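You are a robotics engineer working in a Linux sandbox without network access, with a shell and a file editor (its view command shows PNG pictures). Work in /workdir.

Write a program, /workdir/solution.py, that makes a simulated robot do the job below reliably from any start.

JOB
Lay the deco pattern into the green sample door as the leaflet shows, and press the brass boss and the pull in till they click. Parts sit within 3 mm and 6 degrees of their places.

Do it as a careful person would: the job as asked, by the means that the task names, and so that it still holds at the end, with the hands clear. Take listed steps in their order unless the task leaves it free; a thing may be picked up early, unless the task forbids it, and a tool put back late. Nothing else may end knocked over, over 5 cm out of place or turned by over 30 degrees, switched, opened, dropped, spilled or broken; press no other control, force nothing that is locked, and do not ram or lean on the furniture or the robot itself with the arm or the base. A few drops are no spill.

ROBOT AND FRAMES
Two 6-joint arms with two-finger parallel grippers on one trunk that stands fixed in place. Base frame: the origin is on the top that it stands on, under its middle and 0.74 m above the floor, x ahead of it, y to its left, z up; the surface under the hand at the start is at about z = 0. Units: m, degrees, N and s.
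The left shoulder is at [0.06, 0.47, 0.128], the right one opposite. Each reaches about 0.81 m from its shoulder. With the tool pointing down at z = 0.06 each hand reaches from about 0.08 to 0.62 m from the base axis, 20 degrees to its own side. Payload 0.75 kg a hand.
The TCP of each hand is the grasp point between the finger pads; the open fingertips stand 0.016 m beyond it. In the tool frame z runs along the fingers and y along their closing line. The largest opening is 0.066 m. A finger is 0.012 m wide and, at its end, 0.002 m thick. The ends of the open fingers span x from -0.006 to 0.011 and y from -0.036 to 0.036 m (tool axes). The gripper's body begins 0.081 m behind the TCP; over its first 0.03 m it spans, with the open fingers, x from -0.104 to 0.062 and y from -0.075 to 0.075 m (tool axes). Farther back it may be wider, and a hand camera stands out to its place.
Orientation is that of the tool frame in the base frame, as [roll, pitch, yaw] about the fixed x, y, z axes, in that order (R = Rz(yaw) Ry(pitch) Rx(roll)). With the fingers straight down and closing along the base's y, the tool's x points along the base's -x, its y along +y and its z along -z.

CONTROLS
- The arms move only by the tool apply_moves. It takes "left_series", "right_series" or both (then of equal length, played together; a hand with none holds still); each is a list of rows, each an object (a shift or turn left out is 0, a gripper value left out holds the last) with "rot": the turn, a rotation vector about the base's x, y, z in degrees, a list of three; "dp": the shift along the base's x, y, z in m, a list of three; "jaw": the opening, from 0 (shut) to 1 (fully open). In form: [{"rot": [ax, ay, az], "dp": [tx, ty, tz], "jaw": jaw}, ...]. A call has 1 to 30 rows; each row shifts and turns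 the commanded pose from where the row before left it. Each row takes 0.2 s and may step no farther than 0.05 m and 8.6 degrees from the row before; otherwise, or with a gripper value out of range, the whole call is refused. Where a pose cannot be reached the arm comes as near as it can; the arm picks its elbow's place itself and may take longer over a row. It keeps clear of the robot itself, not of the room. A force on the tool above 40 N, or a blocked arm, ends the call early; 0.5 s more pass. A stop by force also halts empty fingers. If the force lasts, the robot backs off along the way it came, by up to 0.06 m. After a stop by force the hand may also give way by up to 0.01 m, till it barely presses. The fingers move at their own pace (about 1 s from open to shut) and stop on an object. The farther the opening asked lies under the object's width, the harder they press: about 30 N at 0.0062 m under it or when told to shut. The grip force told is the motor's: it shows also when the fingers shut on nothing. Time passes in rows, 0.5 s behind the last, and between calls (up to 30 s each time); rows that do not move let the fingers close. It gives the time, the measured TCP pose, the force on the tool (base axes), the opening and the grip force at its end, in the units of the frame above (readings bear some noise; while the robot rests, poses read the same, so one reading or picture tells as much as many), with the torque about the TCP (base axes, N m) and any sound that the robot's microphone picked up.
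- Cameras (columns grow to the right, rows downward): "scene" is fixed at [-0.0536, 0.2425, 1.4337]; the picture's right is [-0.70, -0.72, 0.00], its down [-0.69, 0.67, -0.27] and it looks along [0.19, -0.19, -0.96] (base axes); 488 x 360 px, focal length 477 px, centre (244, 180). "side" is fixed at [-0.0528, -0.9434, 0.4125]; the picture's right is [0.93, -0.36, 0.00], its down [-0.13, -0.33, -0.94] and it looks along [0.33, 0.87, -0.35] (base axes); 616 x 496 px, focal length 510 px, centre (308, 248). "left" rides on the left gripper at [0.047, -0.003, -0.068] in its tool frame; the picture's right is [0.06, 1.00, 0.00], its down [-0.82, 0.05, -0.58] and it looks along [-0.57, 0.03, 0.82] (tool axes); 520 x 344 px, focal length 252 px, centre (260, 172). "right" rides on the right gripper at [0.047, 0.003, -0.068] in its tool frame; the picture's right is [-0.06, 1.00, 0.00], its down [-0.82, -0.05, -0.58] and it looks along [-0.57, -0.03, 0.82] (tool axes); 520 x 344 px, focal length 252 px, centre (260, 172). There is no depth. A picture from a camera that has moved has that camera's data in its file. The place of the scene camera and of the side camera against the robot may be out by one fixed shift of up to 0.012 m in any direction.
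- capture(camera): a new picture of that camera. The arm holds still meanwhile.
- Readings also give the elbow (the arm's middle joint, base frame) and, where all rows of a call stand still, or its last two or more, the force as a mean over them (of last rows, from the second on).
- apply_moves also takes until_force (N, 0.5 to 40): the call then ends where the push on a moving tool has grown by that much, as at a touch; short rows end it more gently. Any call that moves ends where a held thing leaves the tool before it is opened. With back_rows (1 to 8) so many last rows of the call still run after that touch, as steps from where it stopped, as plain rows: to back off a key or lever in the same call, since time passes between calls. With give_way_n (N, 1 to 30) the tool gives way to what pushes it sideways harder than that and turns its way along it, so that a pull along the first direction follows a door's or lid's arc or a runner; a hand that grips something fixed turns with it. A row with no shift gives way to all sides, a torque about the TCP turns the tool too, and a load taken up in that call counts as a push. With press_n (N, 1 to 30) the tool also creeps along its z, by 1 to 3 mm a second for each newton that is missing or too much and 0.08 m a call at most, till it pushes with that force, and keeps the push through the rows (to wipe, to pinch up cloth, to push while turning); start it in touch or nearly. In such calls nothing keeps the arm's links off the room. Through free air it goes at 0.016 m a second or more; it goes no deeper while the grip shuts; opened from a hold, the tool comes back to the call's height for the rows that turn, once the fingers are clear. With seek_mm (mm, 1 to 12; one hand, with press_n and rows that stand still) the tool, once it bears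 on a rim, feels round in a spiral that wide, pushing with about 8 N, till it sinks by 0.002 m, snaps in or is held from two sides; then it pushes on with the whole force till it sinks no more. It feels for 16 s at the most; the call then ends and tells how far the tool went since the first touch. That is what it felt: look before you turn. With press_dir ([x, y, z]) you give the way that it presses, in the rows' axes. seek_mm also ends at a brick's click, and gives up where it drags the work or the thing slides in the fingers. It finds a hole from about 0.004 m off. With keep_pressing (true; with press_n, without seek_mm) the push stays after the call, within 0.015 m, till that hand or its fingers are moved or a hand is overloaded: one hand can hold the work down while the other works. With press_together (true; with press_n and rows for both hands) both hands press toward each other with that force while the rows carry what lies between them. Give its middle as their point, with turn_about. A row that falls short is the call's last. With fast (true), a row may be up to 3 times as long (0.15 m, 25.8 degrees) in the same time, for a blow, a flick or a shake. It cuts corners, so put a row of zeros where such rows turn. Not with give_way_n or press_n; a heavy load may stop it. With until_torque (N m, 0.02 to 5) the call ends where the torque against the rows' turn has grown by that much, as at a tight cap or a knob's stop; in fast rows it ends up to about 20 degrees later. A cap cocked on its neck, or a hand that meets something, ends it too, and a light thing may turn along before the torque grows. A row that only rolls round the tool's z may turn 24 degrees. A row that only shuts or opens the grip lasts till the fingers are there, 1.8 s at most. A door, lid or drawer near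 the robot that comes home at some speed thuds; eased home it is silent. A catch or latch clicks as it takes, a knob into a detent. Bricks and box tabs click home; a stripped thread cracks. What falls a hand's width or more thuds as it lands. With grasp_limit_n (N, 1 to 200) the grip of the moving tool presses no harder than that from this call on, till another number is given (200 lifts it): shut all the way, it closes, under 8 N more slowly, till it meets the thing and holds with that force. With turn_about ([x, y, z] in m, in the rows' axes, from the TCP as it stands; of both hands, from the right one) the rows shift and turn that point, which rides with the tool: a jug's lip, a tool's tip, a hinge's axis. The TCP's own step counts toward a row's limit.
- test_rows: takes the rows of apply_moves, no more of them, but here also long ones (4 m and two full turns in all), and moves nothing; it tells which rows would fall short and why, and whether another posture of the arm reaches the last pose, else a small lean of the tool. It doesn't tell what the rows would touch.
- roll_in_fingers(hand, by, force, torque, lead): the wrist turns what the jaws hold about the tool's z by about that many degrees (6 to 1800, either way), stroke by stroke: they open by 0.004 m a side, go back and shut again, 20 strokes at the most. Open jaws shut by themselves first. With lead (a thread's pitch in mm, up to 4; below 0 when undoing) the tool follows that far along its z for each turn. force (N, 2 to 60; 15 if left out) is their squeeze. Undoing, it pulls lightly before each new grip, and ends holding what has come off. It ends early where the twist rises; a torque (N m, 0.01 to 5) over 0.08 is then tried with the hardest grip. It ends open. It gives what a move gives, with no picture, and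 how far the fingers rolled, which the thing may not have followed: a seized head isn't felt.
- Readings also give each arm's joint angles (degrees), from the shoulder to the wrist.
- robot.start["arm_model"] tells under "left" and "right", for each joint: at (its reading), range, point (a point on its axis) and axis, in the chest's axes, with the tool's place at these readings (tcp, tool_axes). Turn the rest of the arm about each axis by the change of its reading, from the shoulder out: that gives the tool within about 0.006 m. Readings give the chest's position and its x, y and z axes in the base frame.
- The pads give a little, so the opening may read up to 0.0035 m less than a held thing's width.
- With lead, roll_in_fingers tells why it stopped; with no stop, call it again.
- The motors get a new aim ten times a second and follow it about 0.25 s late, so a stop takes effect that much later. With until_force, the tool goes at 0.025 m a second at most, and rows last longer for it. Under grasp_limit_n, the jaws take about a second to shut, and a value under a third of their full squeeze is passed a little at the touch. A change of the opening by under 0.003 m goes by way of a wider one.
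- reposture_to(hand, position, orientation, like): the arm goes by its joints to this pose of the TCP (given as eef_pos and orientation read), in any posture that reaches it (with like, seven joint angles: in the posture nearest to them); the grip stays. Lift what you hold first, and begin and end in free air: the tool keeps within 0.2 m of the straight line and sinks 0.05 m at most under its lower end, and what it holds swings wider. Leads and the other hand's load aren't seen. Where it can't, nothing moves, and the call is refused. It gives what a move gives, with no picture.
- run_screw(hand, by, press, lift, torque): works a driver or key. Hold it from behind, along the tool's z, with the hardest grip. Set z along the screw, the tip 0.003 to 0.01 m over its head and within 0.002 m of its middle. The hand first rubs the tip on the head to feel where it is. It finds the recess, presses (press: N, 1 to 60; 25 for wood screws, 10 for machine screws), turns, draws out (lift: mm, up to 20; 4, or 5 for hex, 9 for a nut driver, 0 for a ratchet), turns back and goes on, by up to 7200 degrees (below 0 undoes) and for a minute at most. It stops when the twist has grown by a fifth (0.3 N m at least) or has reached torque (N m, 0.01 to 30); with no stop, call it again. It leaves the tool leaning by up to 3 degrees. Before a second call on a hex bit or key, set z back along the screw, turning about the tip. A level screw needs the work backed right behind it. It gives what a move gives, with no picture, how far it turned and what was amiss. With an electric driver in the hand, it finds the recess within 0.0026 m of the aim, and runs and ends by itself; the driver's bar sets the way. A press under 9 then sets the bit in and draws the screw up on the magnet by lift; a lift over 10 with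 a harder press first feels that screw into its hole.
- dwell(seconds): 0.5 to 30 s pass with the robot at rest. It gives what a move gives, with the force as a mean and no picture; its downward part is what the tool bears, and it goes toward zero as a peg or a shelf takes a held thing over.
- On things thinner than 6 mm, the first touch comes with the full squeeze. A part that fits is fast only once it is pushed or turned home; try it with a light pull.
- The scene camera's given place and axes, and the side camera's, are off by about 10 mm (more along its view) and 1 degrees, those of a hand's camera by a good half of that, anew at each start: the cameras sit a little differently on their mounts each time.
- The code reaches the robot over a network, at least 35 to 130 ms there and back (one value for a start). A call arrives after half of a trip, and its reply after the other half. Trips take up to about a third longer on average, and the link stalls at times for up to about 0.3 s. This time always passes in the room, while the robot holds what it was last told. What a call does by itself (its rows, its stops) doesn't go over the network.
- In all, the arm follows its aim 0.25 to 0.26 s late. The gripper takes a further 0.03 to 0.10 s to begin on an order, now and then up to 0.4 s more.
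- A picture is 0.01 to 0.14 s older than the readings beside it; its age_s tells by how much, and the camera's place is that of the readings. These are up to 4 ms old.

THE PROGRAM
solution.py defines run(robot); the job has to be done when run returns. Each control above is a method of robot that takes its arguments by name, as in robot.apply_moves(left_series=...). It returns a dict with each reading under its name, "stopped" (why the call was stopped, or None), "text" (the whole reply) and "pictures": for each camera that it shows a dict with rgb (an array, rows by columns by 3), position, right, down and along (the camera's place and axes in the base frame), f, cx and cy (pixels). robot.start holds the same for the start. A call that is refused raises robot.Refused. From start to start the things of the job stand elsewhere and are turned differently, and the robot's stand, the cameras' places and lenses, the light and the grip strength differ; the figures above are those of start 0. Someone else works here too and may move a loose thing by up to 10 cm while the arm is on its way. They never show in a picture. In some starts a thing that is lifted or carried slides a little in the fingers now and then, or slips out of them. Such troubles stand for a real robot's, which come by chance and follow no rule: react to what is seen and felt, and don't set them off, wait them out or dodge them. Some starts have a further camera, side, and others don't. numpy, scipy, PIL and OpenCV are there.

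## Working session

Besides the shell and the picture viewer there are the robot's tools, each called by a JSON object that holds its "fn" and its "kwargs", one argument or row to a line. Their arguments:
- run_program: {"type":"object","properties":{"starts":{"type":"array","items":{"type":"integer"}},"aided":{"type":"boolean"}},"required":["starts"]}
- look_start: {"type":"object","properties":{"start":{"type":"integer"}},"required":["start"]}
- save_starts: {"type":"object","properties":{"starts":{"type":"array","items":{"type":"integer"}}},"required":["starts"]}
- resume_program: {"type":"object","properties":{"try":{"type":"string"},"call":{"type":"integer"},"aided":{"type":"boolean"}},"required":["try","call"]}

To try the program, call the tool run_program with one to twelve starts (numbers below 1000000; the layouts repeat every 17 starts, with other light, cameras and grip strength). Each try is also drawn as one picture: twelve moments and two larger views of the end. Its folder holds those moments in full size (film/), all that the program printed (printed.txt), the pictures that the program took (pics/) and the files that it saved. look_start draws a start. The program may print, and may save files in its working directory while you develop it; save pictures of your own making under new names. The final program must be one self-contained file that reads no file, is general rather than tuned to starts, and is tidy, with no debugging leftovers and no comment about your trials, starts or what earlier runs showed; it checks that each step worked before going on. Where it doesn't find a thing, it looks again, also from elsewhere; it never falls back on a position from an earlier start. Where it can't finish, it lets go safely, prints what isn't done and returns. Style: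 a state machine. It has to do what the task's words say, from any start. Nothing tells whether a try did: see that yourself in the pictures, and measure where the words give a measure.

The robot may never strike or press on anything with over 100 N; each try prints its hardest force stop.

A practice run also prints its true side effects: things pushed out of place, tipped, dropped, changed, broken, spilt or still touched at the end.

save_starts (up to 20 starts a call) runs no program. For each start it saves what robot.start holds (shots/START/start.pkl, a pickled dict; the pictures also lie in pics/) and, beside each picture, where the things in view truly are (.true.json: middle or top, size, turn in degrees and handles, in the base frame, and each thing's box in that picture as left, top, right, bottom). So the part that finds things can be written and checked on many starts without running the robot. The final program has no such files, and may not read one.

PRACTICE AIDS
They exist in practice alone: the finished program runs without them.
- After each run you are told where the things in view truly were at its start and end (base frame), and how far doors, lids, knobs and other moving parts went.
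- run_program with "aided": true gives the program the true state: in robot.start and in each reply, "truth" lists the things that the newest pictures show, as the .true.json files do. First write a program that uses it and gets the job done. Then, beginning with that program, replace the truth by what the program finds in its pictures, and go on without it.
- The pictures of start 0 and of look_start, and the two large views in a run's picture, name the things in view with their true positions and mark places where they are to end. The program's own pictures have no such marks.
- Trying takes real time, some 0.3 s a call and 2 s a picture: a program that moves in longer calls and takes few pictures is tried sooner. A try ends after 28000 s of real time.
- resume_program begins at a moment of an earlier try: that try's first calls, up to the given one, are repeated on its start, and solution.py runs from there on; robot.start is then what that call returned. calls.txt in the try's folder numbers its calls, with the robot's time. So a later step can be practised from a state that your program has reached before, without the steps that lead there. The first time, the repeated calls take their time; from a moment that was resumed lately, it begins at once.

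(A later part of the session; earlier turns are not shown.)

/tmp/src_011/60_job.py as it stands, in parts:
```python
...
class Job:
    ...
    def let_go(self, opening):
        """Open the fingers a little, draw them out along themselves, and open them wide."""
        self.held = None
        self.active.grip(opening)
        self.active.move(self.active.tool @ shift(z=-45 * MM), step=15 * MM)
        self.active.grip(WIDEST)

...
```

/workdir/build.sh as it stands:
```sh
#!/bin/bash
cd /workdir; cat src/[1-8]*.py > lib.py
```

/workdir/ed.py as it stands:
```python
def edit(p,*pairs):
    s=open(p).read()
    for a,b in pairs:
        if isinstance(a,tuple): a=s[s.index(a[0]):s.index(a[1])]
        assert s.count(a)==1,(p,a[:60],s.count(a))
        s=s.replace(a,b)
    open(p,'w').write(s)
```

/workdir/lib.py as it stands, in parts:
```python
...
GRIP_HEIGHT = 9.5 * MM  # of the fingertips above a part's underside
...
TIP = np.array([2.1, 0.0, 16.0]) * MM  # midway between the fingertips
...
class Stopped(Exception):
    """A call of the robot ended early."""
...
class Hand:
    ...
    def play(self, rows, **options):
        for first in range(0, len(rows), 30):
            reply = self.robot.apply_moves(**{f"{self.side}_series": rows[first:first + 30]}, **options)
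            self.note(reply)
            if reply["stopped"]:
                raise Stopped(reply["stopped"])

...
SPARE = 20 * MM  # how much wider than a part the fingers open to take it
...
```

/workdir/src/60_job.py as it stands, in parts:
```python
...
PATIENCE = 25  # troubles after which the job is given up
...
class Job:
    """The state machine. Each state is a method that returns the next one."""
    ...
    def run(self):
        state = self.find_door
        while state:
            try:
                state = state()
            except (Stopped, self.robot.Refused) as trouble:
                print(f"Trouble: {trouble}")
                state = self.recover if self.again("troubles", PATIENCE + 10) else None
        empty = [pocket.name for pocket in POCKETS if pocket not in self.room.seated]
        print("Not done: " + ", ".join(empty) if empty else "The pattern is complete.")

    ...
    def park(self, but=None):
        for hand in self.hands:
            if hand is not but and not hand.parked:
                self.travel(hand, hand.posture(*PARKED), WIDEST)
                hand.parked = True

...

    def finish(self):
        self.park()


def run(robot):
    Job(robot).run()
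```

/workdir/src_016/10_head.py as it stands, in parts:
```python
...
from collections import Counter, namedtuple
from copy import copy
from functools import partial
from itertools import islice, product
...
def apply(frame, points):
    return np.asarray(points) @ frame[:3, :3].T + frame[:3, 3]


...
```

```bash
cd /workdir; grep -A45 "> brass tab pull" runs/017_start404/notes.txt | cut -c1-170; grep -A18 "> short green arc (far right)" runs/017_start397/notes.txt | cut -c1-170
```

```text
===== right brass tab pull -> brass tab pull (far edge) cost 0.9 at (332, -520, 14, 'tilt 0', 0.12) lean -10 sway 0  polar [0.83 0.53 0.12 0.73]
[approach] call 545 t=809 cpu=159
  p190 loose q 0.87 n 122 tool-aim [ -0.1   0.3   0.2  16.6   4.4 -80.8] (331, -523, 15, 'tilt 0') (array([ 330., -520.,   15.]), -66.0, 0)
  p190 loose q 0.69 n 91 tool-aim [  -0.  -179.3    1.5   -7.7    6.3  134.3] (331, -523, -8, 'tilt 179')
[grasp] call 549 t=815 cpu=160
  p191 loose q 0.88 n 124 tool-aim [ -1.   -0.4   0.6  -1.7   0.4 -34.3] (330, -522, 16, 'tilt 0')
  p192 loose q 0.81 n 131 tool-aim [ 0.2 -0.2 -0.2 -0.4 -1.7 -3.1] (331, -523, 16, 'tilt 0')
  p193 loose q 0.83 n 124 tool-aim [ 0.5 -0.   0.1  0.2 -1.2  0.6] (331, -523, 16, 'tilt 1')
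  shut True 4.7
[carry] call 556 t=822 cpu=161
[insert] call 559 t=830 cpu=161
  p194 rel [-0.9  -0.06 -0.62  2.54  1.78 41.67] off 6.74 drop 38.7 top 41.8 held [-0.3 -0.2 -0.7  0.2 -0.3  0.9] q [0.75, 0.77, 0.73] 483 tz 70.0
  p195 rel [-1.88 -0.43  0.03 -0.71 -0.69 11.09] off 1.64 drop 8.1 top 11.5 held [-0.4 -0.1 -0.6  0.3 -0.3  1. ] q [0.76, 0.79, 0.66] 272 tz 40.0
  p196 rel [-1.46 -0.06 -0.17 -0.86  1.68 13.76] off 0.87 drop 10.8 top 14.0 held [-0.8  0.2 -0.2  0.2 -0.4  1. ] q [0.78, 0.82, 0.68] 265 tz 41.0
  p197 rel [-1.95 -0.54 -0.07 -0.12  0.73  6.84] off 0.54 drop 3.9 top 7.2 held [-0.7  0.1 -0.1 -0.1 -0.1  1.5] q [0.8, 0.82, 0.65] 225 tz 35.0
  wiggled
  p198 rel [-1.41 -0.3   0.44 -2.44  0.43  5.33] off 2.25 drop 2.4 top 5.6 held [-0.6  0.2 -0.2 -0.2 -0.1  1.8] q [0.82, 0.83, 0.63] 215 tz 35.0
  wiggled
  p199 rel [-0.69 -0.63  0.18 -1.89  0.5   5.  ] off 1.66 drop 2.0 top 5.3 held [-0.6  0.  -0.2 -0.3 -0.1  2. ] q [0.82, 0.84, 0.6] 204 tz 34.0
  p200 rel [-0.79 -0.63  0.6  -1.32 -3.73  7.3 ] off 4.52 drop 4.3 top 7.6 held [-0.5  0.1 -0.2 -0.4 -0.1  1.9] q [0.84, 0.84, 0.65] 251 tz 37.0
  p201 rel [ 0.83 -0.34 -0.01 -1.25 -0.08 13.32] off 1.25 drop 10.3 top 13.5 held [-0.5  0.1 -0.2 -0.4 -0.   1.9] q [0.81, 0.81, 0.66] 241 tz 42.0
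  p202 rel [ 0.62  0.03 -0.38 -0.16  2.49 12.8 ] off 1.96 drop 9.8 top 12.9 held [-0.4  0.1 -0.1 -0.4 -0.   2. ] q [0.82, 0.82, 0.65] 222 tz 41.0
  p203 rel [ 0.84  0.77  0.13 -2.5   0.44 12.45] off 1.38 drop 9.4 top 12.8 held [-0.4  0.1 -0.1 -0.6 -0.   1.9] q [0.79, 0.8, 0.66] 238 tz 41.0
  p204 rel [-0.06  0.34  0.39 -1.7   0.32  4.85] off 1.57 drop 1.8 top 5.0 held [-0.4  0.  -0.1 -0.5 -0.1  2. ] q [0.82, 0.8, 0.64] 200 tz 34.0
  wiggled
  p205 rel [-0.68  0.81  0.29 -3.93  0.59  3.07] off 4.06 drop 0.0 top 3.4 held [-0.5  0.2  0.  -0.6 -0.2  2.1] q [0.82, 0.82, 0.66] 198 tz 34.0
  wiggled
  p206 rel [-0.82  4.38  0.36 -1.96 -1.04 -0.09] off 2.63 drop -3.2 top 1.3 held [-0.4  5.  -0.1 -1.4 -0.2  2.1] q [0.81, 0.86, 0.74] 177 tz 32.0
[press] call 584 t=873 cpu=164
   ! 586 ['heard: snap']
[release] call 586 t=878 cpu=164
[check] call 588 t=881 cpu=164
  p207 after [-0.65  0.08 -0.75 -0.76 -0.16  0.06] [0.94 0.17] 0.9 0.9 clicked True (array([414., -42.,  31.]), 90.0, 0)
>> The brass tab pull (far edge) is in.
[choose] call 590 t=882 cpu=164
[inspect] call 590 t=882 cpu=164
  p208 inspect gold half ring True 0.77 240 [0.71 1.78]
  p208 inspect gold half ring True 0.77 243 [0.99 1.24]
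  p208 inspect long teal arc True 0.81 124 [ 1.54 -0.62]
  p208 inspect long teal arc True 0.77 228 [1.   0.62]
  p208 inspect long cream arc True 0.79 200 [1.   0.49]
  p208 inspect long cream arc True 0.77 240 [0.96 1.38]
  p208 inspect short green arc False 0.00 0 [0. 0.]
  p208 inspect short green arc False 0.00 0 [0. 0.]
  p208 inspect short green arc True 0.79 160 [1.02 1.12]
  p208 inspect short green arc False 0.00 0 [0. 0.]
===== right short green arc -> short green arc (far right) cost 1.5 at (517, -254, 9, 'tilt 0', 0.19) lean 0 sway 0  polar [0.69 0.41 0.11 0.19]
[approach] call 415 t=637 cpu=134
  p140 loose q 0.78 n 176 tool-aim [ -1.3   1.    0.   11.    2.8 -82.5] (519, -255, 8, 'tilt 0') (array([ 516., -258.,    9.]), -12.0, 0)
  p140 loose q 0.74 n 98 tool-aim [  17.1 -176.    -1.1  -12.8    1.3  116.2] (518, -254, 8, 'tilt 178')
[grasp] call 419 t=642 cpu=136
  p141 loose q 0.80 n 163 tool-aim [ -0.3   0.1  -0.6  -0.3   2.5 -33.3] (519, -255, 8, 'tilt 0')
  p142 loose q 0.82 n 165 tool-aim [-0.   0.5 -0.  -0.2  1.4 -5.5] (519, -255, 8, 'tilt 1')
  p143 loose q 0.80 n 177 tool-aim [ 0.1 -0.1 -0.2  0.8 -1.2  3.2] (519, -255, 8, 'tilt 1')
  p144 loose q 0.80 n 171 tool-aim [ 0.4  0.4 -0.1  2.8 -2.7  2.6] (520, -254, 8, 'tilt 0')
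  p145 loose q 0.83 n 165 tool-aim [ 0.2  0.3  0.2 -0.1 -0.8 -2.8] (519, -255, 8, 'tilt 1')
  p146 loose q 0.82 n 163 tool-aim [ 0.   0.   0.4 -1.1 -0.2 -3.1] (519, -254, 8, 'tilt 1')
  p147 loose q 0.81 n 167 tool-aim [  0.4   0.7   0.2   1.   -1.2 -30.1] (519, -255, 8, 'tilt 1')
  p148 loose q 0.81 n 160 tool-aim [ -0.5  -0.5   0.   -2.8   1.6 -28.7] (519, -255, 8, 'tilt 1')
  p149 loose q 0.82 n 163 tool-aim [ -0.7  -1.   -0.1  -1.5   0.7 -15.4] (519, -255, 8, 'tilt 1')
  p150 loose q 0.79 n 164 tool-aim [ 0.   0.   0.3  0.4 -1.2  1. ] (519, -255, 8, 'tilt 1')
  shut True 19.5
[carry] call 440 t=662 cpu=139
[insert] call 443 t=668 cpu=139
  p151 rel [ 1.23 -0.93 -0.23  5.92 -0.57 52.7 ] off 1.62 drop 49.6 top 53.2 held [-0.1 -0.1  0.2  0.3  0.6  1.7] q [0.86, 0.85, 0.77] 274 tz 78.0
```

```bash
cd /workdir; grep -n "#" lib.py | grep -v "^[0-9]*:# ---" | cut -c1-150 | sed 's/^\([0-9]*\):.*#/\1: #/' | head -70; grep -n "open(\|import os\|pickle\|truth\|imwrite" lib.py; python -m pyflakes lib.py 2>&1 | head
```

```text
27: # the tool's axes with the fingers straight down
277: # of the fingertips above a part's underside
281: # Corners of a finger's outline in the tool frame, with y counted from its gripping face:
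282: # up the camera's side, both corners of the tip, up the far side.
285: # midway between the fingertips
319: # small motions that hardly change how it looks
327: # the ways it can lie, each centred on a level surface
465: # The pattern, step by step as the leaflet numbers it.
480: # of the mat under the door
559: # pixels between samples
626: # quality: the share of the marks in view that lie on edges; sigma: what doubt remains.
818: # brass that glares shows no colour
1020: # of the gripper, tool frame
1111: # joint offsets, give of shoulder and elbow per N m, the camera's seat on the hand
1117: # the camera's pose on the tool, as the fingers show it
1193: # the pose in the tool frame of the part in the fingers
1199: # where this arm's own base frame lies in the common one
1304: # The gripper's body with its camera, and the fingers, in the tool frame.
1310: # how much wider than a part the fingers open to take it
1347: # {pocket: its part's pose in the door's frame}
1349: # the parts as they lay each time a hand set out for one
1350: # those of them that weren't there
1420: # A way to move a part. `fetch` and `hold` are the tool's poses in the part's frame, before and
1421: # after the fingers shut. The goal is its seat in the pocket, or a place on the table from which
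1422: # it is easier to take there, or None if it has to be turned over first.
1424: # up to where the arm is steady enough for either
1437: # (hand, pose of its tool, penalty, how near counts as the same)
1579: # Postures: waist angle, wrist radius and height, lean, roll.
1583: # of the fingertips
1584: # from where a part is looked at before it is taken
1585: # troubles after which the job is given up
1586: # how far above its seat a part is as it enters the pocket
1587: # how far above that it waits while it is aimed
1588: # fingers that shut farther than this hold nothing
1590: # Joint angles from the waist to the tool. Each joint stops short of its command by its friction,
1591: # so for fine moves all of them back off first and arrive from the same side.
1592: # lowers the hand
1687: # while a part changes hands, the plan of the hand that has it
1688: # the door as the working hand has last seen it
1689: # pockets that need a closer look
1708: # ---- moving about
1754: # ---- seeing
1823: # ---- fine moves
1838: # friction swallows a small move upward
1888: # something is in the way
1908: # ---- states: getting to know the room
1955: # ---- states: fetching a part
2035: # ---- states: turning a part face up
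2059: # its plain side shows
2088: # ---- states: laying a part in
2154: # ---- states: trouble, and the end
python3.13: No module named pyflakes
```

```bash
cd /workdir; python - <<'E'
from ed import edit
edit('src/60_job.py',
("""        while state:
""","""        while state and self.counts["troubles"] < 2 * PATIENCE:
"""),
("""            except (Stopped, self.robot.Refused) as trouble:
""","""            except (Stopped, ValueError, self.robot.Refused) as trouble:
"""),
("""PATIENCE + 10) else None
""","""PATIENCE + 10) else self.finish
"""),
("""    def finish(self):
        self.park()
""","""    def finish(self):
        \"\"\"Lower what a hand may still hold till it rests on something, let go, and draw back.\"\"\"
        for hand in self.hands:
            if hand.held is not None:
                height = apply(hand.tool, TIP)[2] - GRIP_HEIGHT
                with suppress(Stopped):
                    hand.play([{"dp": [0.0, 0.0, -height / 30]}] * 30, until_force=25)
                hand.let_go(SPARE)
        self.park()
"""))
edit('src/10_head.py',("from copy import copy\n","from contextlib import suppress\nfrom copy import copy\n"))
E
cat > dev/giveup.py <<'E'
def extras(job, R):
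    def bad(self):
        self.counts["troubles"] = 40
        raise Stopped("injected")
    Job.insert = bad
E
grep -n "^\[insert\]" runs/017_start398/notes.txt | head -3; cat dev/resume.txt; ./mk.sh dev/giveup.py
```

```text
17:[insert] call 139 t=213 cpu=62
41:[insert] call 171 t=258 cpu=69
63:[insert] call 203 t=308 cpu=76cat: dev/resume.txt: No such file or directory
```

```bash
cd /workdir; grep -n "^\[carry\]" runs/017_start398/notes.txt | head -3; echo "017_start398 139 insert" > dev/resume.txt; sed -n 136,142p runs/017_start398/calls.txt | cut -c1-120
```

```text
16:[carry] call 136 t=207 cpu=62
40:[carry] call 168 t=252 cpu=68
62:[carry] call 199 t=296 cpu=76
136 207.1 s apply_moves
137 208.9 s apply_moves
138 209.2 s test_rows
139 212.6 s apply_moves
140 212.6 s capture
141 215.5 s apply_moves
142 215.6 s capture
```

{"fn": "resume_program", "kwargs": {
  "try": "017_start398",
  "call": 139,
  "aided": true
}}

```text
start 398: the program ran to its end; ended at 232 s after 6 calls; force stops 0; side effects: none; picture: runs/018_start398/film.png
truly, at the start (base frame, m): gold half ring middle [0.523, 0.183, 0.009], turned -69.0 degrees; gold half ring middle [0.382, -0.529, 0.009], turned 105.0 degrees; long teal arc middle [0.223, -0.565, 0.009], turned 152.0 degrees; long teal arc middle [0.375, 0.321, 0.009], turned 2.0 degrees; long cream arc middle [0.331, 0.225, 0.009], turned -158.0 degrees; long cream arc middle [0.254, -0.404, 0.009], turned 89.0 degrees; short green arc middle [0.561, 0.319, 0.009], turned -69.0 degrees; short green arc middle [0.179, 0.275, 0.009], turned 117.0 degrees; short green arc middle [0.355, -0.336, 0.009], turned -75.0 degrees; short green arc middle [0.551, -0.389, 0.009], turned -111.0 degrees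; orange diamond middle [0.088, 0.267, 0.009], turned -77.0 degrees; orange diamond middle [0.049, -0.229, 0.009], turned -174.0 degrees; round brass boss middle [0.507, 0.06, 0.011], turned -6.0 degrees; brass tab pull middle [0.436, -0.321, 0.015], turned -86.0 degrees; sample door middle [0.3, -0.09, 0.012], turned -90.0 degrees; leaflet middle [0.683, -0.05, 0.133], turned -91.0 degrees
truly, at the end (base frame, m): gold half ring middle [0.523, 0.183, 0.009], turned -69.0 degrees; gold half ring middle [0.382, -0.529, 0.009], turned 105.0 degrees; long teal arc middle [0.223, -0.565, 0.009], turned 152.0 degrees; long teal arc middle [0.375, 0.321, 0.009], turned 2.0 degrees; long cream arc middle [0.331, 0.225, 0.009], turned -158.0 degrees; long cream arc middle [0.254, -0.404, 0.009], turned 89.0 degrees; short green arc middle [0.561, 0.319, 0.009], turned -69.0 degrees; short green arc middle [0.179, 0.275, 0.009], turned 117.0 degrees; short green arc middle [0.355, -0.336, 0.009], turned -75.0 degrees; short green arc middle [0.551, -0.389, 0.009], turned -111.0 degrees; orange diamond middle [0.088, 0.267, 0.009], turned -77.0 degrees; orange diamond middle [0.049, -0.229, 0.009], turned -174.0 degrees; round brass boss middle [0.3, -0.091, 0.03], turned -37.0 degrees; brass tab pull middle [0.436, -0.321, 0.015], turned -86.0 degrees
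Not done: round brass boss (middle), gold half ring (left), gold half ring (right), long teal arc (far), long teal arc (near), long cream arc (left), long cream arc (right), short green arc (far left), short green arc (far right), short green arc (near left), short green arc (near right), orange diamond (left), orange diamond (right), brass tab pull (far edge)
```

```bash
cd /workdir; rm -f dev/resume.txt; ./build.sh; cp lib.py solution.py; python -c "import solution"; awk 'length>110' solution.py; wc -l solution.py; md5sum solution.py; tail -22 solution.py
```

```text
2217 solution.py
4a038f1e17ba8c493cf46d0dcdac64a8  solution.py
        if not self.doubted:
            return self.finish
        pocket = self.doubted.pop()
        self.plan = self.planner.direct(Part(pocket.kind, room.door @ pocket.seat), pocket)
        self.park(but=self.plan.hand)
        self.travel(self.plan.hand, self.plan.goal @ self.plan.hold @ STAND_OFF, WIDEST)
        self.door = room.door
        return self.check

    def finish(self):
        """Lower what a hand may still hold till it rests on something, let go, and draw back."""
        for hand in self.hands:
            if hand.held is not None:
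                height = apply(hand.tool, TIP)[2] - GRIP_HEIGHT
                with suppress(Stopped):
                    hand.play([{"dp": [0.0, 0.0, -height / 30]}] * 30, until_force=25)
                hand.let_go(SPARE)
        self.park()


def run(robot):
    Job(robot).run()
```

{"fn": "run_program", "kwargs": {
  "starts": [1000,1001,1002,1003,1004,1005,1006,1007,1008,1009,1010,1011],
  "aided": false
}}

```text
start 1000: the program ran to its end; ended at 818 s after 562 calls; force stops 0; side effects: none; picture: runs/019_start1000/film.png
truly, at the start (base frame, m): gold half ring middle [0.538, 0.397, 0.009], turned 93.0 degrees; gold half ring middle [0.537, -0.436, 0.009], turned 79.0 degrees; long teal arc middle [0.261, -0.41, 0.009], turned -75.0 degrees; long teal arc middle [0.258, 0.42, 0.009], turned -165.0 degrees; long cream arc middle [0.353, 0.311, 0.009], turned 86.0 degrees; long cream arc middle [0.375, -0.434, 0.009], turned -14.0 degrees; short green arc middle [0.239, 0.197, 0.009], turned 141.0 degrees; short green arc middle [0.524, 0.267, 0.009], turned 24.0 degrees; short green arc middle [0.509, -0.058, 0.009], turned 170.0 degrees; short green arc middle [0.393, -0.53, 0.009], turned 95.0 degrees; orange diamond middle [0.505, 0.074, 0.009], turned 119.0 degrees; orange diamond middle [0.497, -0.231, 0.009], turned -119.0 degrees; round brass boss middle [0.423, 0.19, 0.011], turned -89.0 degrees; brass tab pull middle [0.464, -0.34, 0.015], turned -84.0 degrees; sample door middle [0.3, -0.09, 0.012], turned -90.0 degrees; leaflet middle [0.697, -0.146, 0.133], turned -90.0 degrees
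truly, at the end (base frame, m): gold half ring middle [0.3, -0.059, 0.025], turned 0.0 degrees; gold half ring middle [0.3, -0.121, 0.025], turned 180.0 degrees; long teal arc middle [0.375, -0.09, 0.025], turned -90.0 degrees; long teal arc middle [0.225, -0.089, 0.025], turned 90.0 degrees; long cream arc middle [0.3, -0.014, 0.025], turned 0.0 degrees; long cream arc middle [0.299, -0.165, 0.025], turned 180.0 degrees; short green arc middle [0.381, 0.037, 0.025], turned 135.0 degrees; short green arc middle [0.219, 0.036, 0.025], turned -135.0 degrees; short green arc middle [0.381, -0.217, 0.025], turned 45.0 degrees; short green arc middle [0.218, -0.217, 0.025], turned -45.0 degrees; orange diamond middle [0.299, 0.045, 0.025], turned 90.0 degrees; orange diamond middle [0.3, -0.226, 0.025], turned -90.0 degrees; round brass boss middle [0.3, -0.09, 0.027], turned -118.0 degrees; brass tab pull middle [0.414, -0.142, 0.031], turned -90.0 degrees
The round brass boss (middle) is in.
The gold half ring (right) is in.
The gold half ring (left) is in.
The long teal arc (far) is in.
The long teal arc (near) is in.
The long cream arc (right) is in.
The long cream arc (left) is in.
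The short green arc (near left) is in.
The short green arc (far left) is in.
The short green arc (near right) is in.
The short green arc (far right) is in.
The orange diamond (right) is in.
The orange diamond (left) is in.
The brass tab pull (far edge) is in.
The pattern is complete.

start 1001: the program ran to its end; ended at 886 s after 576 calls; force stops 0; side effects: none; picture: runs/019_start1001/film.png
truly, at the start (base frame, m): gold half ring middle [0.518, 0.046, 0.009], turned -65.0 degrees; gold half ring middle [0.418, -0.45, 0.009], turned -76.0 degrees; long teal arc middle [0.14, -0.259, 0.009], turned -9.0 degrees; long teal arc middle [0.536, 0.341, 0.009], turned 68.0 degrees; long cream arc middle [0.349, 0.312, 0.009], turned -55.0 degrees; long cream arc middle [0.34, -0.317, 0.009], turned 89.0 degrees; short green arc middle [0.162, 0.274, 0.009], turned 48.0 degrees; short green arc middle [0.395, 0.441, 0.009], turned 131.0 degrees; short green arc middle [0.519, -0.395, 0.009], turned 119.0 degrees; short green arc middle [0.318, -0.495, 0.009], turned 127.0 degrees; orange diamond middle [0.221, 0.448, 0.009], turned 12.0 degrees; orange diamond middle [0.244, -0.409, 0.009], turned 111.0 degrees; round brass boss middle [0.304, 0.218, 0.011], turned -91.0 degrees; brass tab pull middle [0.443, -0.286, 0.015], turned 99.0 degrees; sample door middle [0.3, 0.01, 0.012], turned -90.0 degrees; leaflet middle [0.703, 0.063, 0.133], turned -91.0 degrees
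truly, at the end (base frame, m): gold half ring middle [0.299, 0.041, 0.025], turned 1.0 degrees; gold half ring middle [0.3, -0.021, 0.025], turned 180.0 degrees; long teal arc middle [0.224, 0.01, 0.025], turned 90.0 degrees; long teal arc middle [0.375, 0.011, 0.025], turned -90.0 degrees; long cream arc middle [0.299, 0.085, 0.025], turned 0.0 degrees; long cream arc middle [0.3, -0.065, 0.025], turned -180.0 degrees; short green arc middle [0.218, 0.137, 0.025], turned -135.0 degrees; short green arc middle [0.381, 0.136, 0.025], turned 136.0 degrees; short green arc middle [0.381, -0.117, 0.025], turned 45.0 degrees; short green arc middle [0.219, -0.117, 0.025], turned -45.0 degrees; orange diamond middle [0.299, 0.145, 0.025], turned 90.0 degrees; orange diamond middle [0.3, -0.126, 0.025], turned 90.0 degrees; round brass boss middle [0.3, 0.01, 0.027], turned -63.0 degrees; brass tab pull middle [0.413, -0.042, 0.031], turned 89.0 degrees; right-hand model door middle [0.374, -0.94, 0.042], turned -90.0 degrees
The round brass boss (middle) is in.
The gold half ring (right) is in.
The gold half ring (left) is in.
The long teal arc (near) is in.
The long teal arc (far) is in.
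The long cream arc (left) is in.
The long cream arc (right) is in.
The short green arc (far left) is in.
The short green arc (near right) is in.
The short green arc (near left) is in.
The short green arc (far right) is in.
The orange diamond (right) is in.
Trouble: stopped in row 15 (left hand): the held thing left the tool; the commanded pose is now the measured one
The orange diamond has slipped out.
Looking for the orange diamond.
The orange diamond (left) is in.
The brass tab pull (far edge) is in.
The short green arc (far left) is in.
The pattern is complete.

start 1002: the program ran to its end; ended at 973 s after 653 calls; force stops 0; side effects: none; picture: runs/019_start1002/film.png
truly, at the start (base frame, m): gold half ring middle [0.155, 0.187, 0.009], turned 161.0 degrees; gold half ring middle [0.513, -0.586, 0.009], turned -2.0 degrees; long teal arc middle [0.28, -0.359, 0.009], turned 37.0 degrees; long teal arc middle [0.533, 0.188, 0.009], turned -105.0 degrees; long cream arc middle [0.508, -0.111, 0.009], turned 71.0 degrees; long cream arc middle [0.534, -0.423, 0.009], turned 170.0 degrees; short green arc middle [0.396, 0.363, 0.009], turned -84.0 degrees; short green arc middle [0.329, 0.228, 0.009], turned 169.0 degrees; short green arc middle [0.364, -0.588, 0.009], turned 139.0 degrees; short green arc middle [0.591, -0.294, 0.009], turned 73.0 degrees; orange diamond middle [0.109, 0.33, 0.009], turned -43.0 degrees; orange diamond middle [0.406, -0.45, 0.009], turned 149.0 degrees; round brass boss middle [0.465, 0.439, 0.011], turned -172.0 degrees; brass tab pull middle [0.516, -0.234, 0.015], turned 11.0 degrees
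truly, at the end (base frame, m): gold half ring middle [0.3, -0.06, 0.025], turned 0.0 degrees; gold half ring middle [0.3, -0.121, 0.025], turned -180.0 degrees; long teal arc middle [0.375, -0.091, 0.025], turned -90.0 degrees; long teal arc middle [0.225, -0.089, 0.025], turned 90.0 degrees; long cream arc middle [0.3, -0.016, 0.025], turned 0.0 degrees; long cream arc middle [0.3, -0.166, 0.025], turned 180.0 degrees; short green arc middle [0.218, 0.037, 0.025], turned -135.0 degrees; short green arc middle [0.381, 0.037, 0.025], turned 135.0 degrees; short green arc middle [0.219, -0.217, 0.025], turned -46.0 degrees; short green arc middle [0.382, -0.216, 0.025], turned 45.0 degrees; orange diamond middle [0.3, 0.046, 0.025], turned -90.0 degrees; orange diamond middle [0.299, -0.225, 0.025], turned 90.0 degrees; round brass boss middle [0.3, -0.09, 0.027], turned 127.0 degrees; brass tab pull middle [0.414, -0.142, 0.031], turned 90.0 degrees
The round brass boss (middle) is in.
The gold half ring (right) is in.
The gold half ring (left) is in.
The long teal arc (far) is in.
The long teal arc (near) is in.
The long cream arc (right) is in.
The long cream arc (left) is in.
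The short green arc (near left) is in.
The short green arc (near right) is in.
The short green arc (far left) is in.
The short green arc (far right) is in.
The orange diamond (right) is in.
The orange diamond (left) is in.
The brass tab pull (far edge) is in.
The short green arc (far right) is in.
The pattern is complete.

start 1003: the program ran to its end; ended at 909 s after 606 calls; force stops 0; side effects: none; picture: runs/019_start1003/film.png
truly, at the start (base frame, m): gold half ring middle [0.094, 0.189, 0.009], turned 156.0 degrees; gold half ring middle [0.485, -0.242, 0.009], turned 73.0 degrees; long teal arc middle [0.097, -0.315, 0.009], turned 176.0 degrees; long teal arc middle [0.533, 0.232, 0.009], turned 34.0 degrees; long cream arc middle [0.405, 0.355, 0.009], turned 67.0 degrees; long cream arc middle [0.536, -0.371, 0.009], turned 173.0 degrees; short green arc middle [0.298, 0.187, 0.009], turned 29.0 degrees; short green arc middle [0.201, 0.312, 0.009], turned -152.0 degrees; short green arc middle [0.293, -0.346, 0.009], turned -94.0 degrees; short green arc middle [0.214, -0.354, 0.009], turned 103.0 degrees; orange diamond middle [0.192, 0.16, 0.009], turned -175.0 degrees; orange diamond middle [0.351, -0.499, 0.009], turned -90.0 degrees; round brass boss middle [0.432, 0.072, 0.011], turned -72.0 degrees; brass tab pull middle [0.471, -0.071, 0.015], turned -1.0 degrees; sample door middle [0.25, -0.09, 0.012], turned -90.0 degrees; leaflet middle [0.652, -0.083, 0.133], turned -88.0 degrees
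truly, at the end (base frame, m): gold half ring middle [0.249, -0.059, 0.025], turned 1.0 degrees; gold half ring middle [0.25, -0.121, 0.025], turned 180.0 degrees; long teal arc middle [0.325, -0.091, 0.025], turned -90.0 degrees; long teal arc middle [0.175, -0.089, 0.025], turned 90.0 degrees; long cream arc middle [0.25, -0.014, 0.025], turned 0.0 degrees; long cream arc middle [0.25, -0.166, 0.025], turned 180.0 degrees; short green arc middle [0.168, 0.037, 0.025], turned -135.0 degrees; short green arc middle [0.331, 0.037, 0.025], turned 135.0 degrees; short green arc middle [0.168, -0.217, 0.025], turned -45.0 degrees; short green arc middle [0.331, -0.217, 0.025], turned 46.0 degrees; orange diamond middle [0.249, 0.045, 0.025], turned -90.0 degrees; orange diamond middle [0.25, -0.226, 0.025], turned -90.0 degrees; round brass boss middle [0.25, -0.09, 0.027], turned -71.0 degrees; brass tab pull middle [0.364, -0.142, 0.031], turned 89.0 degrees
The round brass boss (middle) is in.
The gold half ring (right) is in.
The gold half ring (left) is in.
The long teal arc (near) is in.
The long teal arc (far) is in.
The long cream arc (right) is in.
The long cream arc (left) is in.
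The short green arc (near right) is in.
The short green arc (near left) is in.
The short green arc (far left) is in.
The short green arc (far right) is in.
The orange diamond (left) is in.
Trouble: stopped in row 11 (right hand): the held thing left the tool; the commanded pose is now the measured one
The orange diamond has slipped out.
Looking for the orange diamond.
The orange diamond (right) is in.
The brass tab pull (far edge) is in.
The short green arc (far right) is in.
The long teal arc (far) is in.
The long teal arc (near) is in.
The pattern is complete.

start 1004: the program ran to its end; ended at 943 s after 599 calls; force stops 0; side effects: none; picture: runs/019_start1004/film.png
truly, at the start (base frame, m): gold half ring middle [0.081, 0.134, 0.009], turned -156.0 degrees; gold half ring middle [0.566, -0.217, 0.009], turned 30.0 degrees; long teal arc middle [0.25, -0.288, 0.009], turned -157.0 degrees; long teal arc middle [0.445, 0.484, 0.009], turned -163.0 degrees; long cream arc middle [0.364, 0.283, 0.009], turned 93.0 degrees; long cream arc middle [0.497, -0.013, 0.009], turned -117.0 degrees; short green arc middle [0.476, 0.18, 0.009], turned -124.0 degrees; short green arc middle [0.236, 0.396, 0.009], turned -79.0 degrees; short green arc middle [0.443, -0.231, 0.009], turned 156.0 degrees; short green arc middle [0.362, -0.398, 0.009], turned 74.0 degrees; orange diamond middle [0.056, 0.246, 0.009], turned -170.0 degrees; orange diamond middle [0.515, -0.348, 0.009], turned -176.0 degrees; round brass boss middle [0.414, 0.41, 0.011], turned -180.0 degrees; brass tab pull middle [0.478, -0.166, 0.015], turned -89.0 degrees; sample door middle [0.3, 0.01, 0.012], turned -90.0 degrees; leaflet middle [0.682, 0.115, 0.133],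 turned -97.0 degrees
truly, at the end (base frame, m): gold half ring middle [0.299, 0.041, 0.025], turned 1.0 degrees; gold half ring middle [0.3, -0.021, 0.025], turned -180.0 degrees; long teal arc middle [0.375, 0.009, 0.025], turned -90.0 degrees; long teal arc middle [0.226, 0.01, 0.025], turned 90.0 degrees; long cream arc middle [0.3, 0.086, 0.025], turned 0.0 degrees; long cream arc middle [0.3, -0.066, 0.025], turned -180.0 degrees; short green arc middle [0.381, 0.137, 0.025], turned 135.0 degrees; short green arc middle [0.218, 0.137, 0.025], turned -134.0 degrees; short green arc middle [0.219, -0.117, 0.025], turned -45.0 degrees; short green arc middle [0.381, -0.117, 0.025], turned 45.0 degrees; orange diamond middle [0.299, 0.145, 0.025], turned -90.0 degrees; orange diamond middle [0.301, -0.125, 0.025], turned -90.0 degrees; round brass boss middle [0.3, 0.01, 0.027], turned 137.0 degrees; brass tab pull middle [0.414, -0.042, 0.031], turned -91.0 degrees
Looking for the round brass boss.
The round brass boss (middle) is in.
The gold half ring (left) is in.
The gold half ring (right) is in.
The long teal arc (near) is in.
The long teal arc (far) is in.
The long cream arc (left) is in.
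The long cream arc (right) is in.
The short green arc (far left) is in.
The short green arc (near left) is in.
The short green arc (near right) is in.
The short green arc (far right) is in.
The orange diamond (left) is in.
The orange diamond (right) is in.
The brass tab pull (far edge) is in.
The short green arc (far right) is in.
The pattern is complete.

start 1005: the program ran to its end; ended at 828 s after 551 calls; force stops 0; side effects: none; picture: runs/019_start1005/film.png
truly, at the start (base frame, m): gold half ring middle [0.518, 0.349, 0.009], turned 70.0 degrees; gold half ring middle [0.466, -0.472, 0.009], turned -90.0 degrees; long teal arc middle [0.551, -0.383, 0.009], turned 2.0 degrees; long teal arc middle [0.219, 0.464, 0.009], turned -114.0 degrees; long cream arc middle [0.311, 0.359, 0.009], turned 4.0 degrees; long cream arc middle [0.455, -0.215, 0.009], turned -39.0 degrees; short green arc middle [0.355, 0.22, 0.009], turned 111.0 degrees; short green arc middle [0.089, 0.28, 0.009], turned 118.0 degrees; short green arc middle [0.065, -0.314, 0.009], turned -9.0 degrees; short green arc middle [0.2, -0.331, 0.009], turned -178.0 degrees; orange diamond middle [0.01, 0.145, 0.009], turned -58.0 degrees; orange diamond middle [0.283, -0.401, 0.009], turned 141.0 degrees; round brass boss middle [0.458, -0.013, 0.011], turned 69.0 degrees; brass tab pull middle [0.337, -0.32, 0.015], turned 71.0 degrees; sample door middle [0.25, -0.04, 0.012], turned -90.0 degrees; leaflet middle [0.646, -0.096, 0.133], turned -87.0 degrees
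truly, at the end (base frame, m): gold half ring middle [0.249, -0.009, 0.025], turned 1.0 degrees; gold half ring middle [0.25, -0.071, 0.025], turned -180.0 degrees; long teal arc middle [0.175, -0.041, 0.025], turned 90.0 degrees; long teal arc middle [0.325, -0.039, 0.025], turned -90.0 degrees; long cream arc middle [0.249, 0.035, 0.025], turned 0.0 degrees; long cream arc middle [0.25, -0.115, 0.025], turned 180.0 degrees; short green arc middle [0.332, 0.087, 0.025], turned 135.0 degrees; short green arc middle [0.168, 0.087, 0.025], turned -135.0 degrees; short green arc middle [0.331, -0.167, 0.025], turned 46.0 degrees; short green arc middle [0.168, -0.167, 0.025], turned -45.0 degrees; orange diamond middle [0.249, 0.095, 0.025], turned 90.0 degrees; orange diamond middle [0.249, -0.175, 0.025], turned 90.0 degrees; round brass boss middle [0.25, -0.04, 0.027], turned 68.0 degrees; brass tab pull middle [0.363, -0.092, 0.031], turned 90.0 degrees
The round brass boss (middle) is in.
The gold half ring (right) is in.
The gold half ring (left) is in.
The long teal arc (near) is in.
The long teal arc (far) is in.
The long cream arc (left) is in.
The long cream arc (right) is in.
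The short green arc (far left) is in.
The short green arc (near right) is in.
The short green arc (near left) is in.
The short green arc (far right) is in.
The orange diamond (right) is in.
The orange diamond (left) is in.
The brass tab pull (far edge) is in.
The short green arc (far right) is in.
The pattern is complete.

start 1006: the program ran to its end; ended at 885 s after 584 calls; force stops 0; side effects: none; picture: runs/019_start1006/film.png
truly, at the start (base frame, m): gold half ring middle [0.493, 0.276, 0.009], turned 180.0 degrees; gold half ring middle [0.538, -0.378, 0.009], turned 19.0 degrees; long teal arc middle [0.055, -0.175, 0.009], turned 61.0 degrees; long teal arc middle [0.374, 0.293, 0.009], turned -97.0 degrees; long cream arc middle [0.525, 0.117, 0.009], turned -76.0 degrees; long cream arc middle [0.348, -0.249, 0.009], turned -60.0 degrees; short green arc middle [0.465, 0.515, 0.009], turned 85.0 degrees; short green arc middle [0.127, 0.286, 0.009], turned 140.0 degrees; short green arc middle [0.353, -0.422, 0.009], turned 14.0 degrees; short green arc middle [0.478, -0.258, 0.009], turned 91.0 degrees; orange diamond middle [0.194, 0.409, 0.009], turned -50.0 degrees; orange diamond middle [0.223, -0.435, 0.009], turned -42.0 degrees; round brass boss middle [0.494, -0.014, 0.011], turned -26.0 degrees; brass tab pull middle [0.551, 0.008, 0.015], turned 9.0 degrees; sample door middle [0.3, 0.01, 0.012], turned -90.0 degrees
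truly, at the end (base frame, m): gold half ring middle [0.3, 0.041, 0.025], turned 0.0 degrees; gold half ring middle [0.3, -0.021, 0.025], turned -180.0 degrees; long teal arc middle [0.225, 0.01, 0.025], turned 90.0 degrees; long teal arc middle [0.375, 0.011, 0.025], turned -90.0 degrees; long cream arc middle [0.3, 0.085, 0.025], turned 0.0 degrees; long cream arc middle [0.299, -0.065, 0.025], turned 180.0 degrees; short green arc middle [0.218, 0.137, 0.025], turned -135.0 degrees; short green arc middle [0.381, 0.137, 0.025], turned 135.0 degrees; short green arc middle [0.218, -0.117, 0.025], turned -44.0 degrees; short green arc middle [0.381, -0.117, 0.025], turned 45.0 degrees; orange diamond middle [0.3, 0.146, 0.025], turned -89.0 degrees; orange diamond middle [0.3, -0.126, 0.025], turned -90.0 degrees; round brass boss middle [0.3, 0.01, 0.027], turned -26.0 degrees; brass tab pull middle [0.413, -0.042, 0.031], turned 90.0 degrees
The round brass boss (middle) is in.
The gold half ring (left) is in.
The gold half ring (right) is in.
The long teal arc (near) is in.
The long teal arc (far) is in.
The long cream arc (right) is in.
The long cream arc (left) is in.
The short green arc (far right) is in.
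The short green arc (far left) is in.
The short green arc (near right) is in.
The short green arc (near left) is in.
The orange diamond (right) is in.
The orange diamond (left) is in.
The brass tab pull (far edge) is in.
The short green arc (far left) is in.
The short green arc (far right) is in.
The pattern is complete.

start 1007: the program ran to its end; ended at 862 s after 564 calls; force stops 0; side effects: none; picture: runs/019_start1007/film.png
truly, at the start (base frame, m): gold half ring middle [0.058, 0.261, 0.009], turned 93.0 degrees; gold half ring middle [0.268, -0.442, 0.009], turned -19.0 degrees; long teal arc middle [0.319, -0.269, 0.009], turned -52.0 degrees; long teal arc middle [0.544, 0.379, 0.009], turned 100.0 degrees; long cream arc middle [0.331, 0.316, 0.009], turned 100.0 degrees; long cream arc middle [0.506, -0.084, 0.009], turned -60.0 degrees; short green arc middle [0.159, 0.31, 0.009], turned 78.0 degrees; short green arc middle [0.315, 0.475, 0.009], turned -42.0 degrees; short green arc middle [0.167, -0.285, 0.009], turned 123.0 degrees; short green arc middle [0.499, -0.239, 0.009], turned 102.0 degrees; orange diamond middle [0.466, 0.372, 0.009], turned 57.0 degrees; orange diamond middle [0.418, -0.287, 0.009], turned 41.0 degrees; round brass boss middle [0.403, 0.253, 0.011], turned -20.0 degrees; brass tab pull middle [0.513, -0.362, 0.015], turned 177.0 degrees
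truly, at the end (base frame, m): gold half ring middle [0.3, 0.041, 0.025], turned 0.0 degrees; gold half ring middle [0.3, -0.021, 0.025], turned -180.0 degrees; long teal arc middle [0.225, 0.01, 0.025], turned 90.0 degrees; long teal arc middle [0.374, 0.01, 0.025], turned -90.0 degrees; long cream arc middle [0.299, 0.085, 0.025], turned 0.0 degrees; long cream arc middle [0.3, -0.065, 0.025], turned -180.0 degrees; short green arc middle [0.381, 0.137, 0.025], turned 135.0 degrees; short green arc middle [0.219, 0.137, 0.025], turned -134.0 degrees; short green arc middle [0.218, -0.117, 0.025], turned -45.0 degrees; short green arc middle [0.381, -0.117, 0.025], turned 45.0 degrees; orange diamond middle [0.299, 0.145, 0.025], turned 90.0 degrees; orange diamond middle [0.3, -0.126, 0.025], turned 90.0 degrees; round brass boss middle [0.3, 0.01, 0.027], turned -20.0 degrees; brass tab pull middle [0.413, -0.042, 0.031], turned -91.0 degrees
The round brass boss (middle) is in.
The gold half ring (left) is in.
The gold half ring (right) is in.
The long teal arc (near) is in.
The long teal arc (far) is in.
The long cream arc (left) is in.
The long cream arc (right) is in.
The short green arc (far right) is in.
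The short green arc (near left) is in.
The short green arc (near right) is in.
The short green arc (far left) is in.
The orange diamond (right) is in.
The orange diamond (left) is in.
The brass tab pull (far edge) is in.
The pattern is complete.

start 1008: the program ran to its end; ended at 885 s after 585 calls; force stops 0; side effects: none; picture: runs/019_start1008/film.png
truly, at the start (base frame, m): gold half ring middle [0.19, 0.278, 0.009], turned 84.0 degrees; gold half ring middle [0.325, -0.247, 0.009], turned 121.0 degrees; long teal arc middle [0.057, -0.227, 0.009], turned 122.0 degrees; long teal arc middle [0.617, 0.303, 0.009], turned -126.0 degrees; long cream arc middle [0.332, 0.303, 0.009], turned -97.0 degrees; long cream arc middle [0.433, -0.268, 0.009], turned -97.0 degrees; short green arc middle [0.514, 0.05, 0.009], turned -120.0 degrees; short green arc middle [0.42, 0.292, 0.009], turned -88.0 degrees; short green arc middle [0.213, -0.511, 0.009], turned 18.0 degrees; short green arc middle [0.115, -0.358, 0.009], turned 178.0 degrees; orange diamond middle [0.406, 0.491, 0.009], turned -161.0 degrees; orange diamond middle [0.538, -0.5, 0.009], turned 118.0 degrees; round brass boss middle [0.119, 0.313, 0.011], turned -93.0 degrees; brass tab pull middle [0.584, -0.276, 0.015], turned -148.0 degrees; sample door middle [0.3, 0.01, 0.012], turned -90.0 degrees; leaflet middle [0.702, -0.022, 0.133], turned -87.0 degrees
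truly, at the end (base frame, m): gold half ring middle [0.299, 0.041, 0.025], turned 0.0 degrees; gold half ring middle [0.299, -0.02, 0.025], turned 179.0 degrees; long teal arc middle [0.224, 0.01, 0.025], turned 90.0 degrees; long teal arc middle [0.375, 0.011, 0.025], turned -90.0 degrees; long cream arc middle [0.299, 0.086, 0.025], turned 0.0 degrees; long cream arc middle [0.299, -0.065, 0.025], turned 180.0 degrees; short green arc middle [0.218, 0.138, 0.025], turned -135.0 degrees; short green arc middle [0.38, 0.138, 0.025], turned 135.0 degrees; short green arc middle [0.218, -0.117, 0.025], turned -45.0 degrees; short green arc middle [0.38, -0.117, 0.025], turned 45.0 degrees; orange diamond middle [0.298, 0.146, 0.025], turned 90.0 degrees; orange diamond middle [0.299, -0.125, 0.025], turned 90.0 degrees; round brass boss middle [0.299, 0.011, 0.027], turned -62.0 degrees; brass tab pull middle [0.413, -0.042, 0.031], turned -89.0 degrees
The round brass boss (middle) is in.
The gold half ring (right) is in.
The gold half ring (left) is in.
The long teal arc (near) is in.
The long teal arc (far) is in.
The long cream arc (left) is in.
The long cream arc (right) is in.
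The short green arc (far left) is in.
The short green arc (near right) isn't in yet.
The short green arc (near right) is in.
The short green arc (near left) is in.
The short green arc (far right) is in.
The orange diamond (left) is in.
The orange diamond (right) is in.
The brass tab pull (far edge) is in.
The short green arc (far left) is in.
The long teal arc (far) is in.
The pattern is complete.

start 1009: the program ran to its end; ended at 845 s after 573 calls; force stops 0; side effects: none; picture: runs/019_start1009/film.png
truly, at the start (base frame, m): gold half ring middle [0.519, 0.132, 0.009], turned 57.0 degrees; gold half ring middle [0.506, -0.394, 0.009], turned 96.0 degrees; long teal arc middle [0.314, -0.358, 0.009], turned -64.0 degrees; long teal arc middle [0.417, 0.386, 0.009], turned -82.0 degrees; long cream arc middle [0.56, 0.274, 0.009], turned 127.0 degrees; long cream arc middle [0.381, -0.543, 0.009], turned 93.0 degrees; short green arc middle [0.273, 0.357, 0.009], turned 113.0 degrees; short green arc middle [0.096, 0.079, 0.009], turned -88.0 degrees; short green arc middle [0.516, -0.258, 0.009], turned -12.0 degrees; short green arc middle [0.188, -0.35, 0.009], turned 53.0 degrees; orange diamond middle [0.371, 0.177, 0.009], turned -87.0 degrees; orange diamond middle [0.226, -0.51, 0.009], turned 150.0 degrees; round brass boss middle [0.494, -0.145, 0.011], turned 104.0 degrees; brass tab pull middle [0.474, -0.091, 0.015], turned 10.0 degrees; sample door middle [0.3, -0.09, 0.012], turned -90.0 degrees; leaflet middle [0.685, -0.101, 0.133], turned -91.0 degrees
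truly, at the end (base frame, m): gold half ring middle [0.3, -0.059, 0.025], turned 0.0 degrees; gold half ring middle [0.3, -0.121, 0.025], turned -180.0 degrees; long teal arc middle [0.375, -0.091, 0.025], turned -90.0 degrees; long teal arc middle [0.225, -0.089, 0.025], turned 90.0 degrees; long cream arc middle [0.299, -0.015, 0.025], turned 0.0 degrees; long cream arc middle [0.3, -0.165, 0.025], turned -179.0 degrees; short green arc middle [0.381, 0.037, 0.025], turned 135.0 degrees; short green arc middle [0.218, 0.037, 0.025], turned -135.0 degrees; short green arc middle [0.381, -0.217, 0.025], turned 45.0 degrees; short green arc middle [0.219, -0.217, 0.025], turned -45.0 degrees; orange diamond middle [0.299, 0.045, 0.025], turned -90.0 degrees; orange diamond middle [0.3, -0.225, 0.025], turned 90.0 degrees; round brass boss middle [0.3, -0.09, 0.027], turned 103.0 degrees; brass tab pull middle [0.413, -0.142, 0.031], turned 90.0 degrees
The round brass boss (middle) is in.
The gold half ring (right) is in.
The gold half ring (left) is in.
The long teal arc (far) is in.
The long teal arc (near) is in.
The long cream arc (right) is in.
Looking for the long cream arc.
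The long cream arc (left) is in.
The short green arc (near right) is in.
The short green arc (near left) is in.
The short green arc (far right) is in.
The short green arc (far left) is in.
The orange diamond (left) is in.
The orange diamond (right) is in.
The brass tab pull (far edge) is in.
The short green arc (far right) is in.
The pattern is complete.

start 1010: the program ran to its end; ended at 944 s after 636 calls; force stops 0; side effects: none; picture: runs/019_start1010/film.png
truly, at the start (base frame, m): gold half ring middle [0.523, 0.183, 0.009], turned -69.0 degrees; gold half ring middle [0.381, -0.53, 0.009], turned 105.0 degrees; long teal arc middle [0.223, -0.565, 0.009], turned 152.0 degrees; long teal arc middle [0.375, 0.321, 0.009], turned 2.0 degrees; long cream arc middle [0.332, 0.225, 0.009], turned -158.0 degrees; long cream arc middle [0.254, -0.404, 0.009], turned 89.0 degrees; short green arc middle [0.561, 0.318, 0.009], turned -69.0 degrees; short green arc middle [0.179, 0.275, 0.009], turned 117.0 degrees; short green arc middle [0.355, -0.336, 0.009], turned -75.0 degrees; short green arc middle [0.551, -0.389, 0.009], turned -111.0 degrees; orange diamond middle [0.089, 0.267, 0.009], turned -77.0 degrees; orange diamond middle [0.049, -0.229, 0.009], turned -174.0 degrees; round brass boss middle [0.507, 0.06, 0.011], turned -6.0 degrees; brass tab pull middle [0.436, -0.321, 0.015], turned -86.0 degrees; sample door middle [0.3, -0.09, 0.012], turned -90.0 degrees; leaflet middle [0.683, -0.051, 0.133], turned -91.0 degrees
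truly, at the end (base frame, m): gold half ring middle [0.299, -0.059, 0.025], turned 0.0 degrees; gold half ring middle [0.299, -0.121, 0.025], turned -180.0 degrees; long teal arc middle [0.374, -0.09, 0.025], turned -90.0 degrees; long teal arc middle [0.224, -0.089, 0.025], turned 90.0 degrees; long cream arc middle [0.299, -0.014, 0.025], turned 0.0 degrees; long cream arc middle [0.299, -0.165, 0.025], turned 180.0 degrees; short green arc middle [0.218, 0.037, 0.025], turned -135.0 degrees; short green arc middle [0.381, 0.038, 0.025], turned 135.0 degrees; short green arc middle [0.381, -0.217, 0.025], turned 45.0 degrees; short green arc middle [0.219, -0.216, 0.025], turned -45.0 degrees; orange diamond middle [0.299, 0.046, 0.025], turned -90.0 degrees; orange diamond middle [0.298, -0.225, 0.025], turned 90.0 degrees; round brass boss middle [0.3, -0.089, 0.027], turned -33.0 degrees; brass tab pull middle [0.413, -0.141, 0.031], turned -90.0 degrees
The round brass boss (middle) is in.
The gold half ring (right) is in.
The gold half ring (left) is in.
The long teal arc (far) is in.
Looking for the long teal arc.
The long teal arc (near) is in.
The long cream arc (left) is in.
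Trouble: stopped in row 10 (right hand): the held thing left the tool; the commanded pose is now the measured one
The long cream arc has slipped out.
Looking for the long cream arc.
The long cream arc (right) is in.
The short green arc (far right) is in.
The short green arc (near right) is in.
The short green arc (near left) is in.
The short green arc (far left) is in.
The orange diamond (right) is in.
The orange diamond (left) is in.
The brass tab pull (far edge) is in.
The short green arc (far right) is in.
The pattern is complete.

start 1011: the program ran to its end; ended at 964 s after 630 calls; force stops 0; side effects: none; picture: runs/019_start1011/film.png
truly, at the start (base frame, m): gold half ring middle [0.236, 0.281, 0.009], turned 87.0 degrees; gold half ring middle [0.503, -0.279, 0.009], turned -135.0 degrees; long teal arc middle [0.352, -0.508, 0.009], turned 179.0 degrees; long teal arc middle [0.557, 0.472, 0.009], turned -61.0 degrees; long cream arc middle [0.241, 0.433, 0.009], turned -91.0 degrees; long cream arc middle [0.374, -0.302, 0.009], turned -91.0 degrees; short green arc middle [0.545, 0.313, 0.009], turned 0.0 degrees; short green arc middle [0.102, 0.228, 0.009], turned -70.0 degrees; short green arc middle [0.205, -0.218, 0.009], turned 34.0 degrees; short green arc middle [0.263, -0.399, 0.009], turned 69.0 degrees; orange diamond middle [0.482, 0.208, 0.009], turned 74.0 degrees; orange diamond middle [0.119, -0.338, 0.009], turned -126.0 degrees; round brass boss middle [0.32, 0.307, 0.011], turned 5.0 degrees; brass tab pull middle [0.273, -0.295, 0.015], turned -128.0 degrees; sample door middle [0.3, 0.01, 0.012], turned -90.0 degrees; leaflet middle [0.701, -0.061, 0.133], turned -93.0 degrees
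truly, at the end (base frame, m): gold half ring middle [0.299, 0.041, 0.025], turned 0.0 degrees; gold half ring middle [0.3, -0.021, 0.025], turned 180.0 degrees; long teal arc middle [0.375, 0.009, 0.025], turned -90.0 degrees; long teal arc middle [0.225, 0.011, 0.025], turned 90.0 degrees; long cream arc middle [0.299, 0.085, 0.025], turned 0.0 degrees; long cream arc middle [0.3, -0.066, 0.025], turned -180.0 degrees; short green arc middle [0.381, 0.137, 0.025], turned 135.0 degrees; short green arc middle [0.218, 0.137, 0.025], turned -135.0 degrees; short green arc middle [0.219, -0.117, 0.025], turned -45.0 degrees; short green arc middle [0.381, -0.117, 0.025], turned 45.0 degrees; orange diamond middle [0.299, 0.145, 0.025], turned 91.0 degrees; orange diamond middle [0.3, -0.126, 0.025], turned 90.0 degrees; round brass boss middle [0.3, 0.01, 0.027], turned 6.0 degrees; brass tab pull middle [0.413, -0.042, 0.031], turned -90.0 degrees
The round brass boss (middle) is in.
The gold half ring (right) is in.
The gold half ring (left) is in.
The long teal arc (near) is in.
The long teal arc (far) is in.
The long cream arc (right) is in.
Looking for the long cream arc.
Trouble: stopped in row 15 (left hand): the held thing left the tool; the commanded pose is now the measured one
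The long cream arc has slipped out.
Looking for the long cream arc.
The long cream arc (left) is in.
The short green arc (near left) is in.
The short green arc (far right) is in.
The short green arc (near right) isn't in yet.
The short green arc (near right) is in.
The short green arc (far left) is in.
The orange diamond (left) is in.
The orange diamond (right) is in.
The brass tab pull (far edge) is in.
The short green arc (far left) is in.
The pattern is complete.
```

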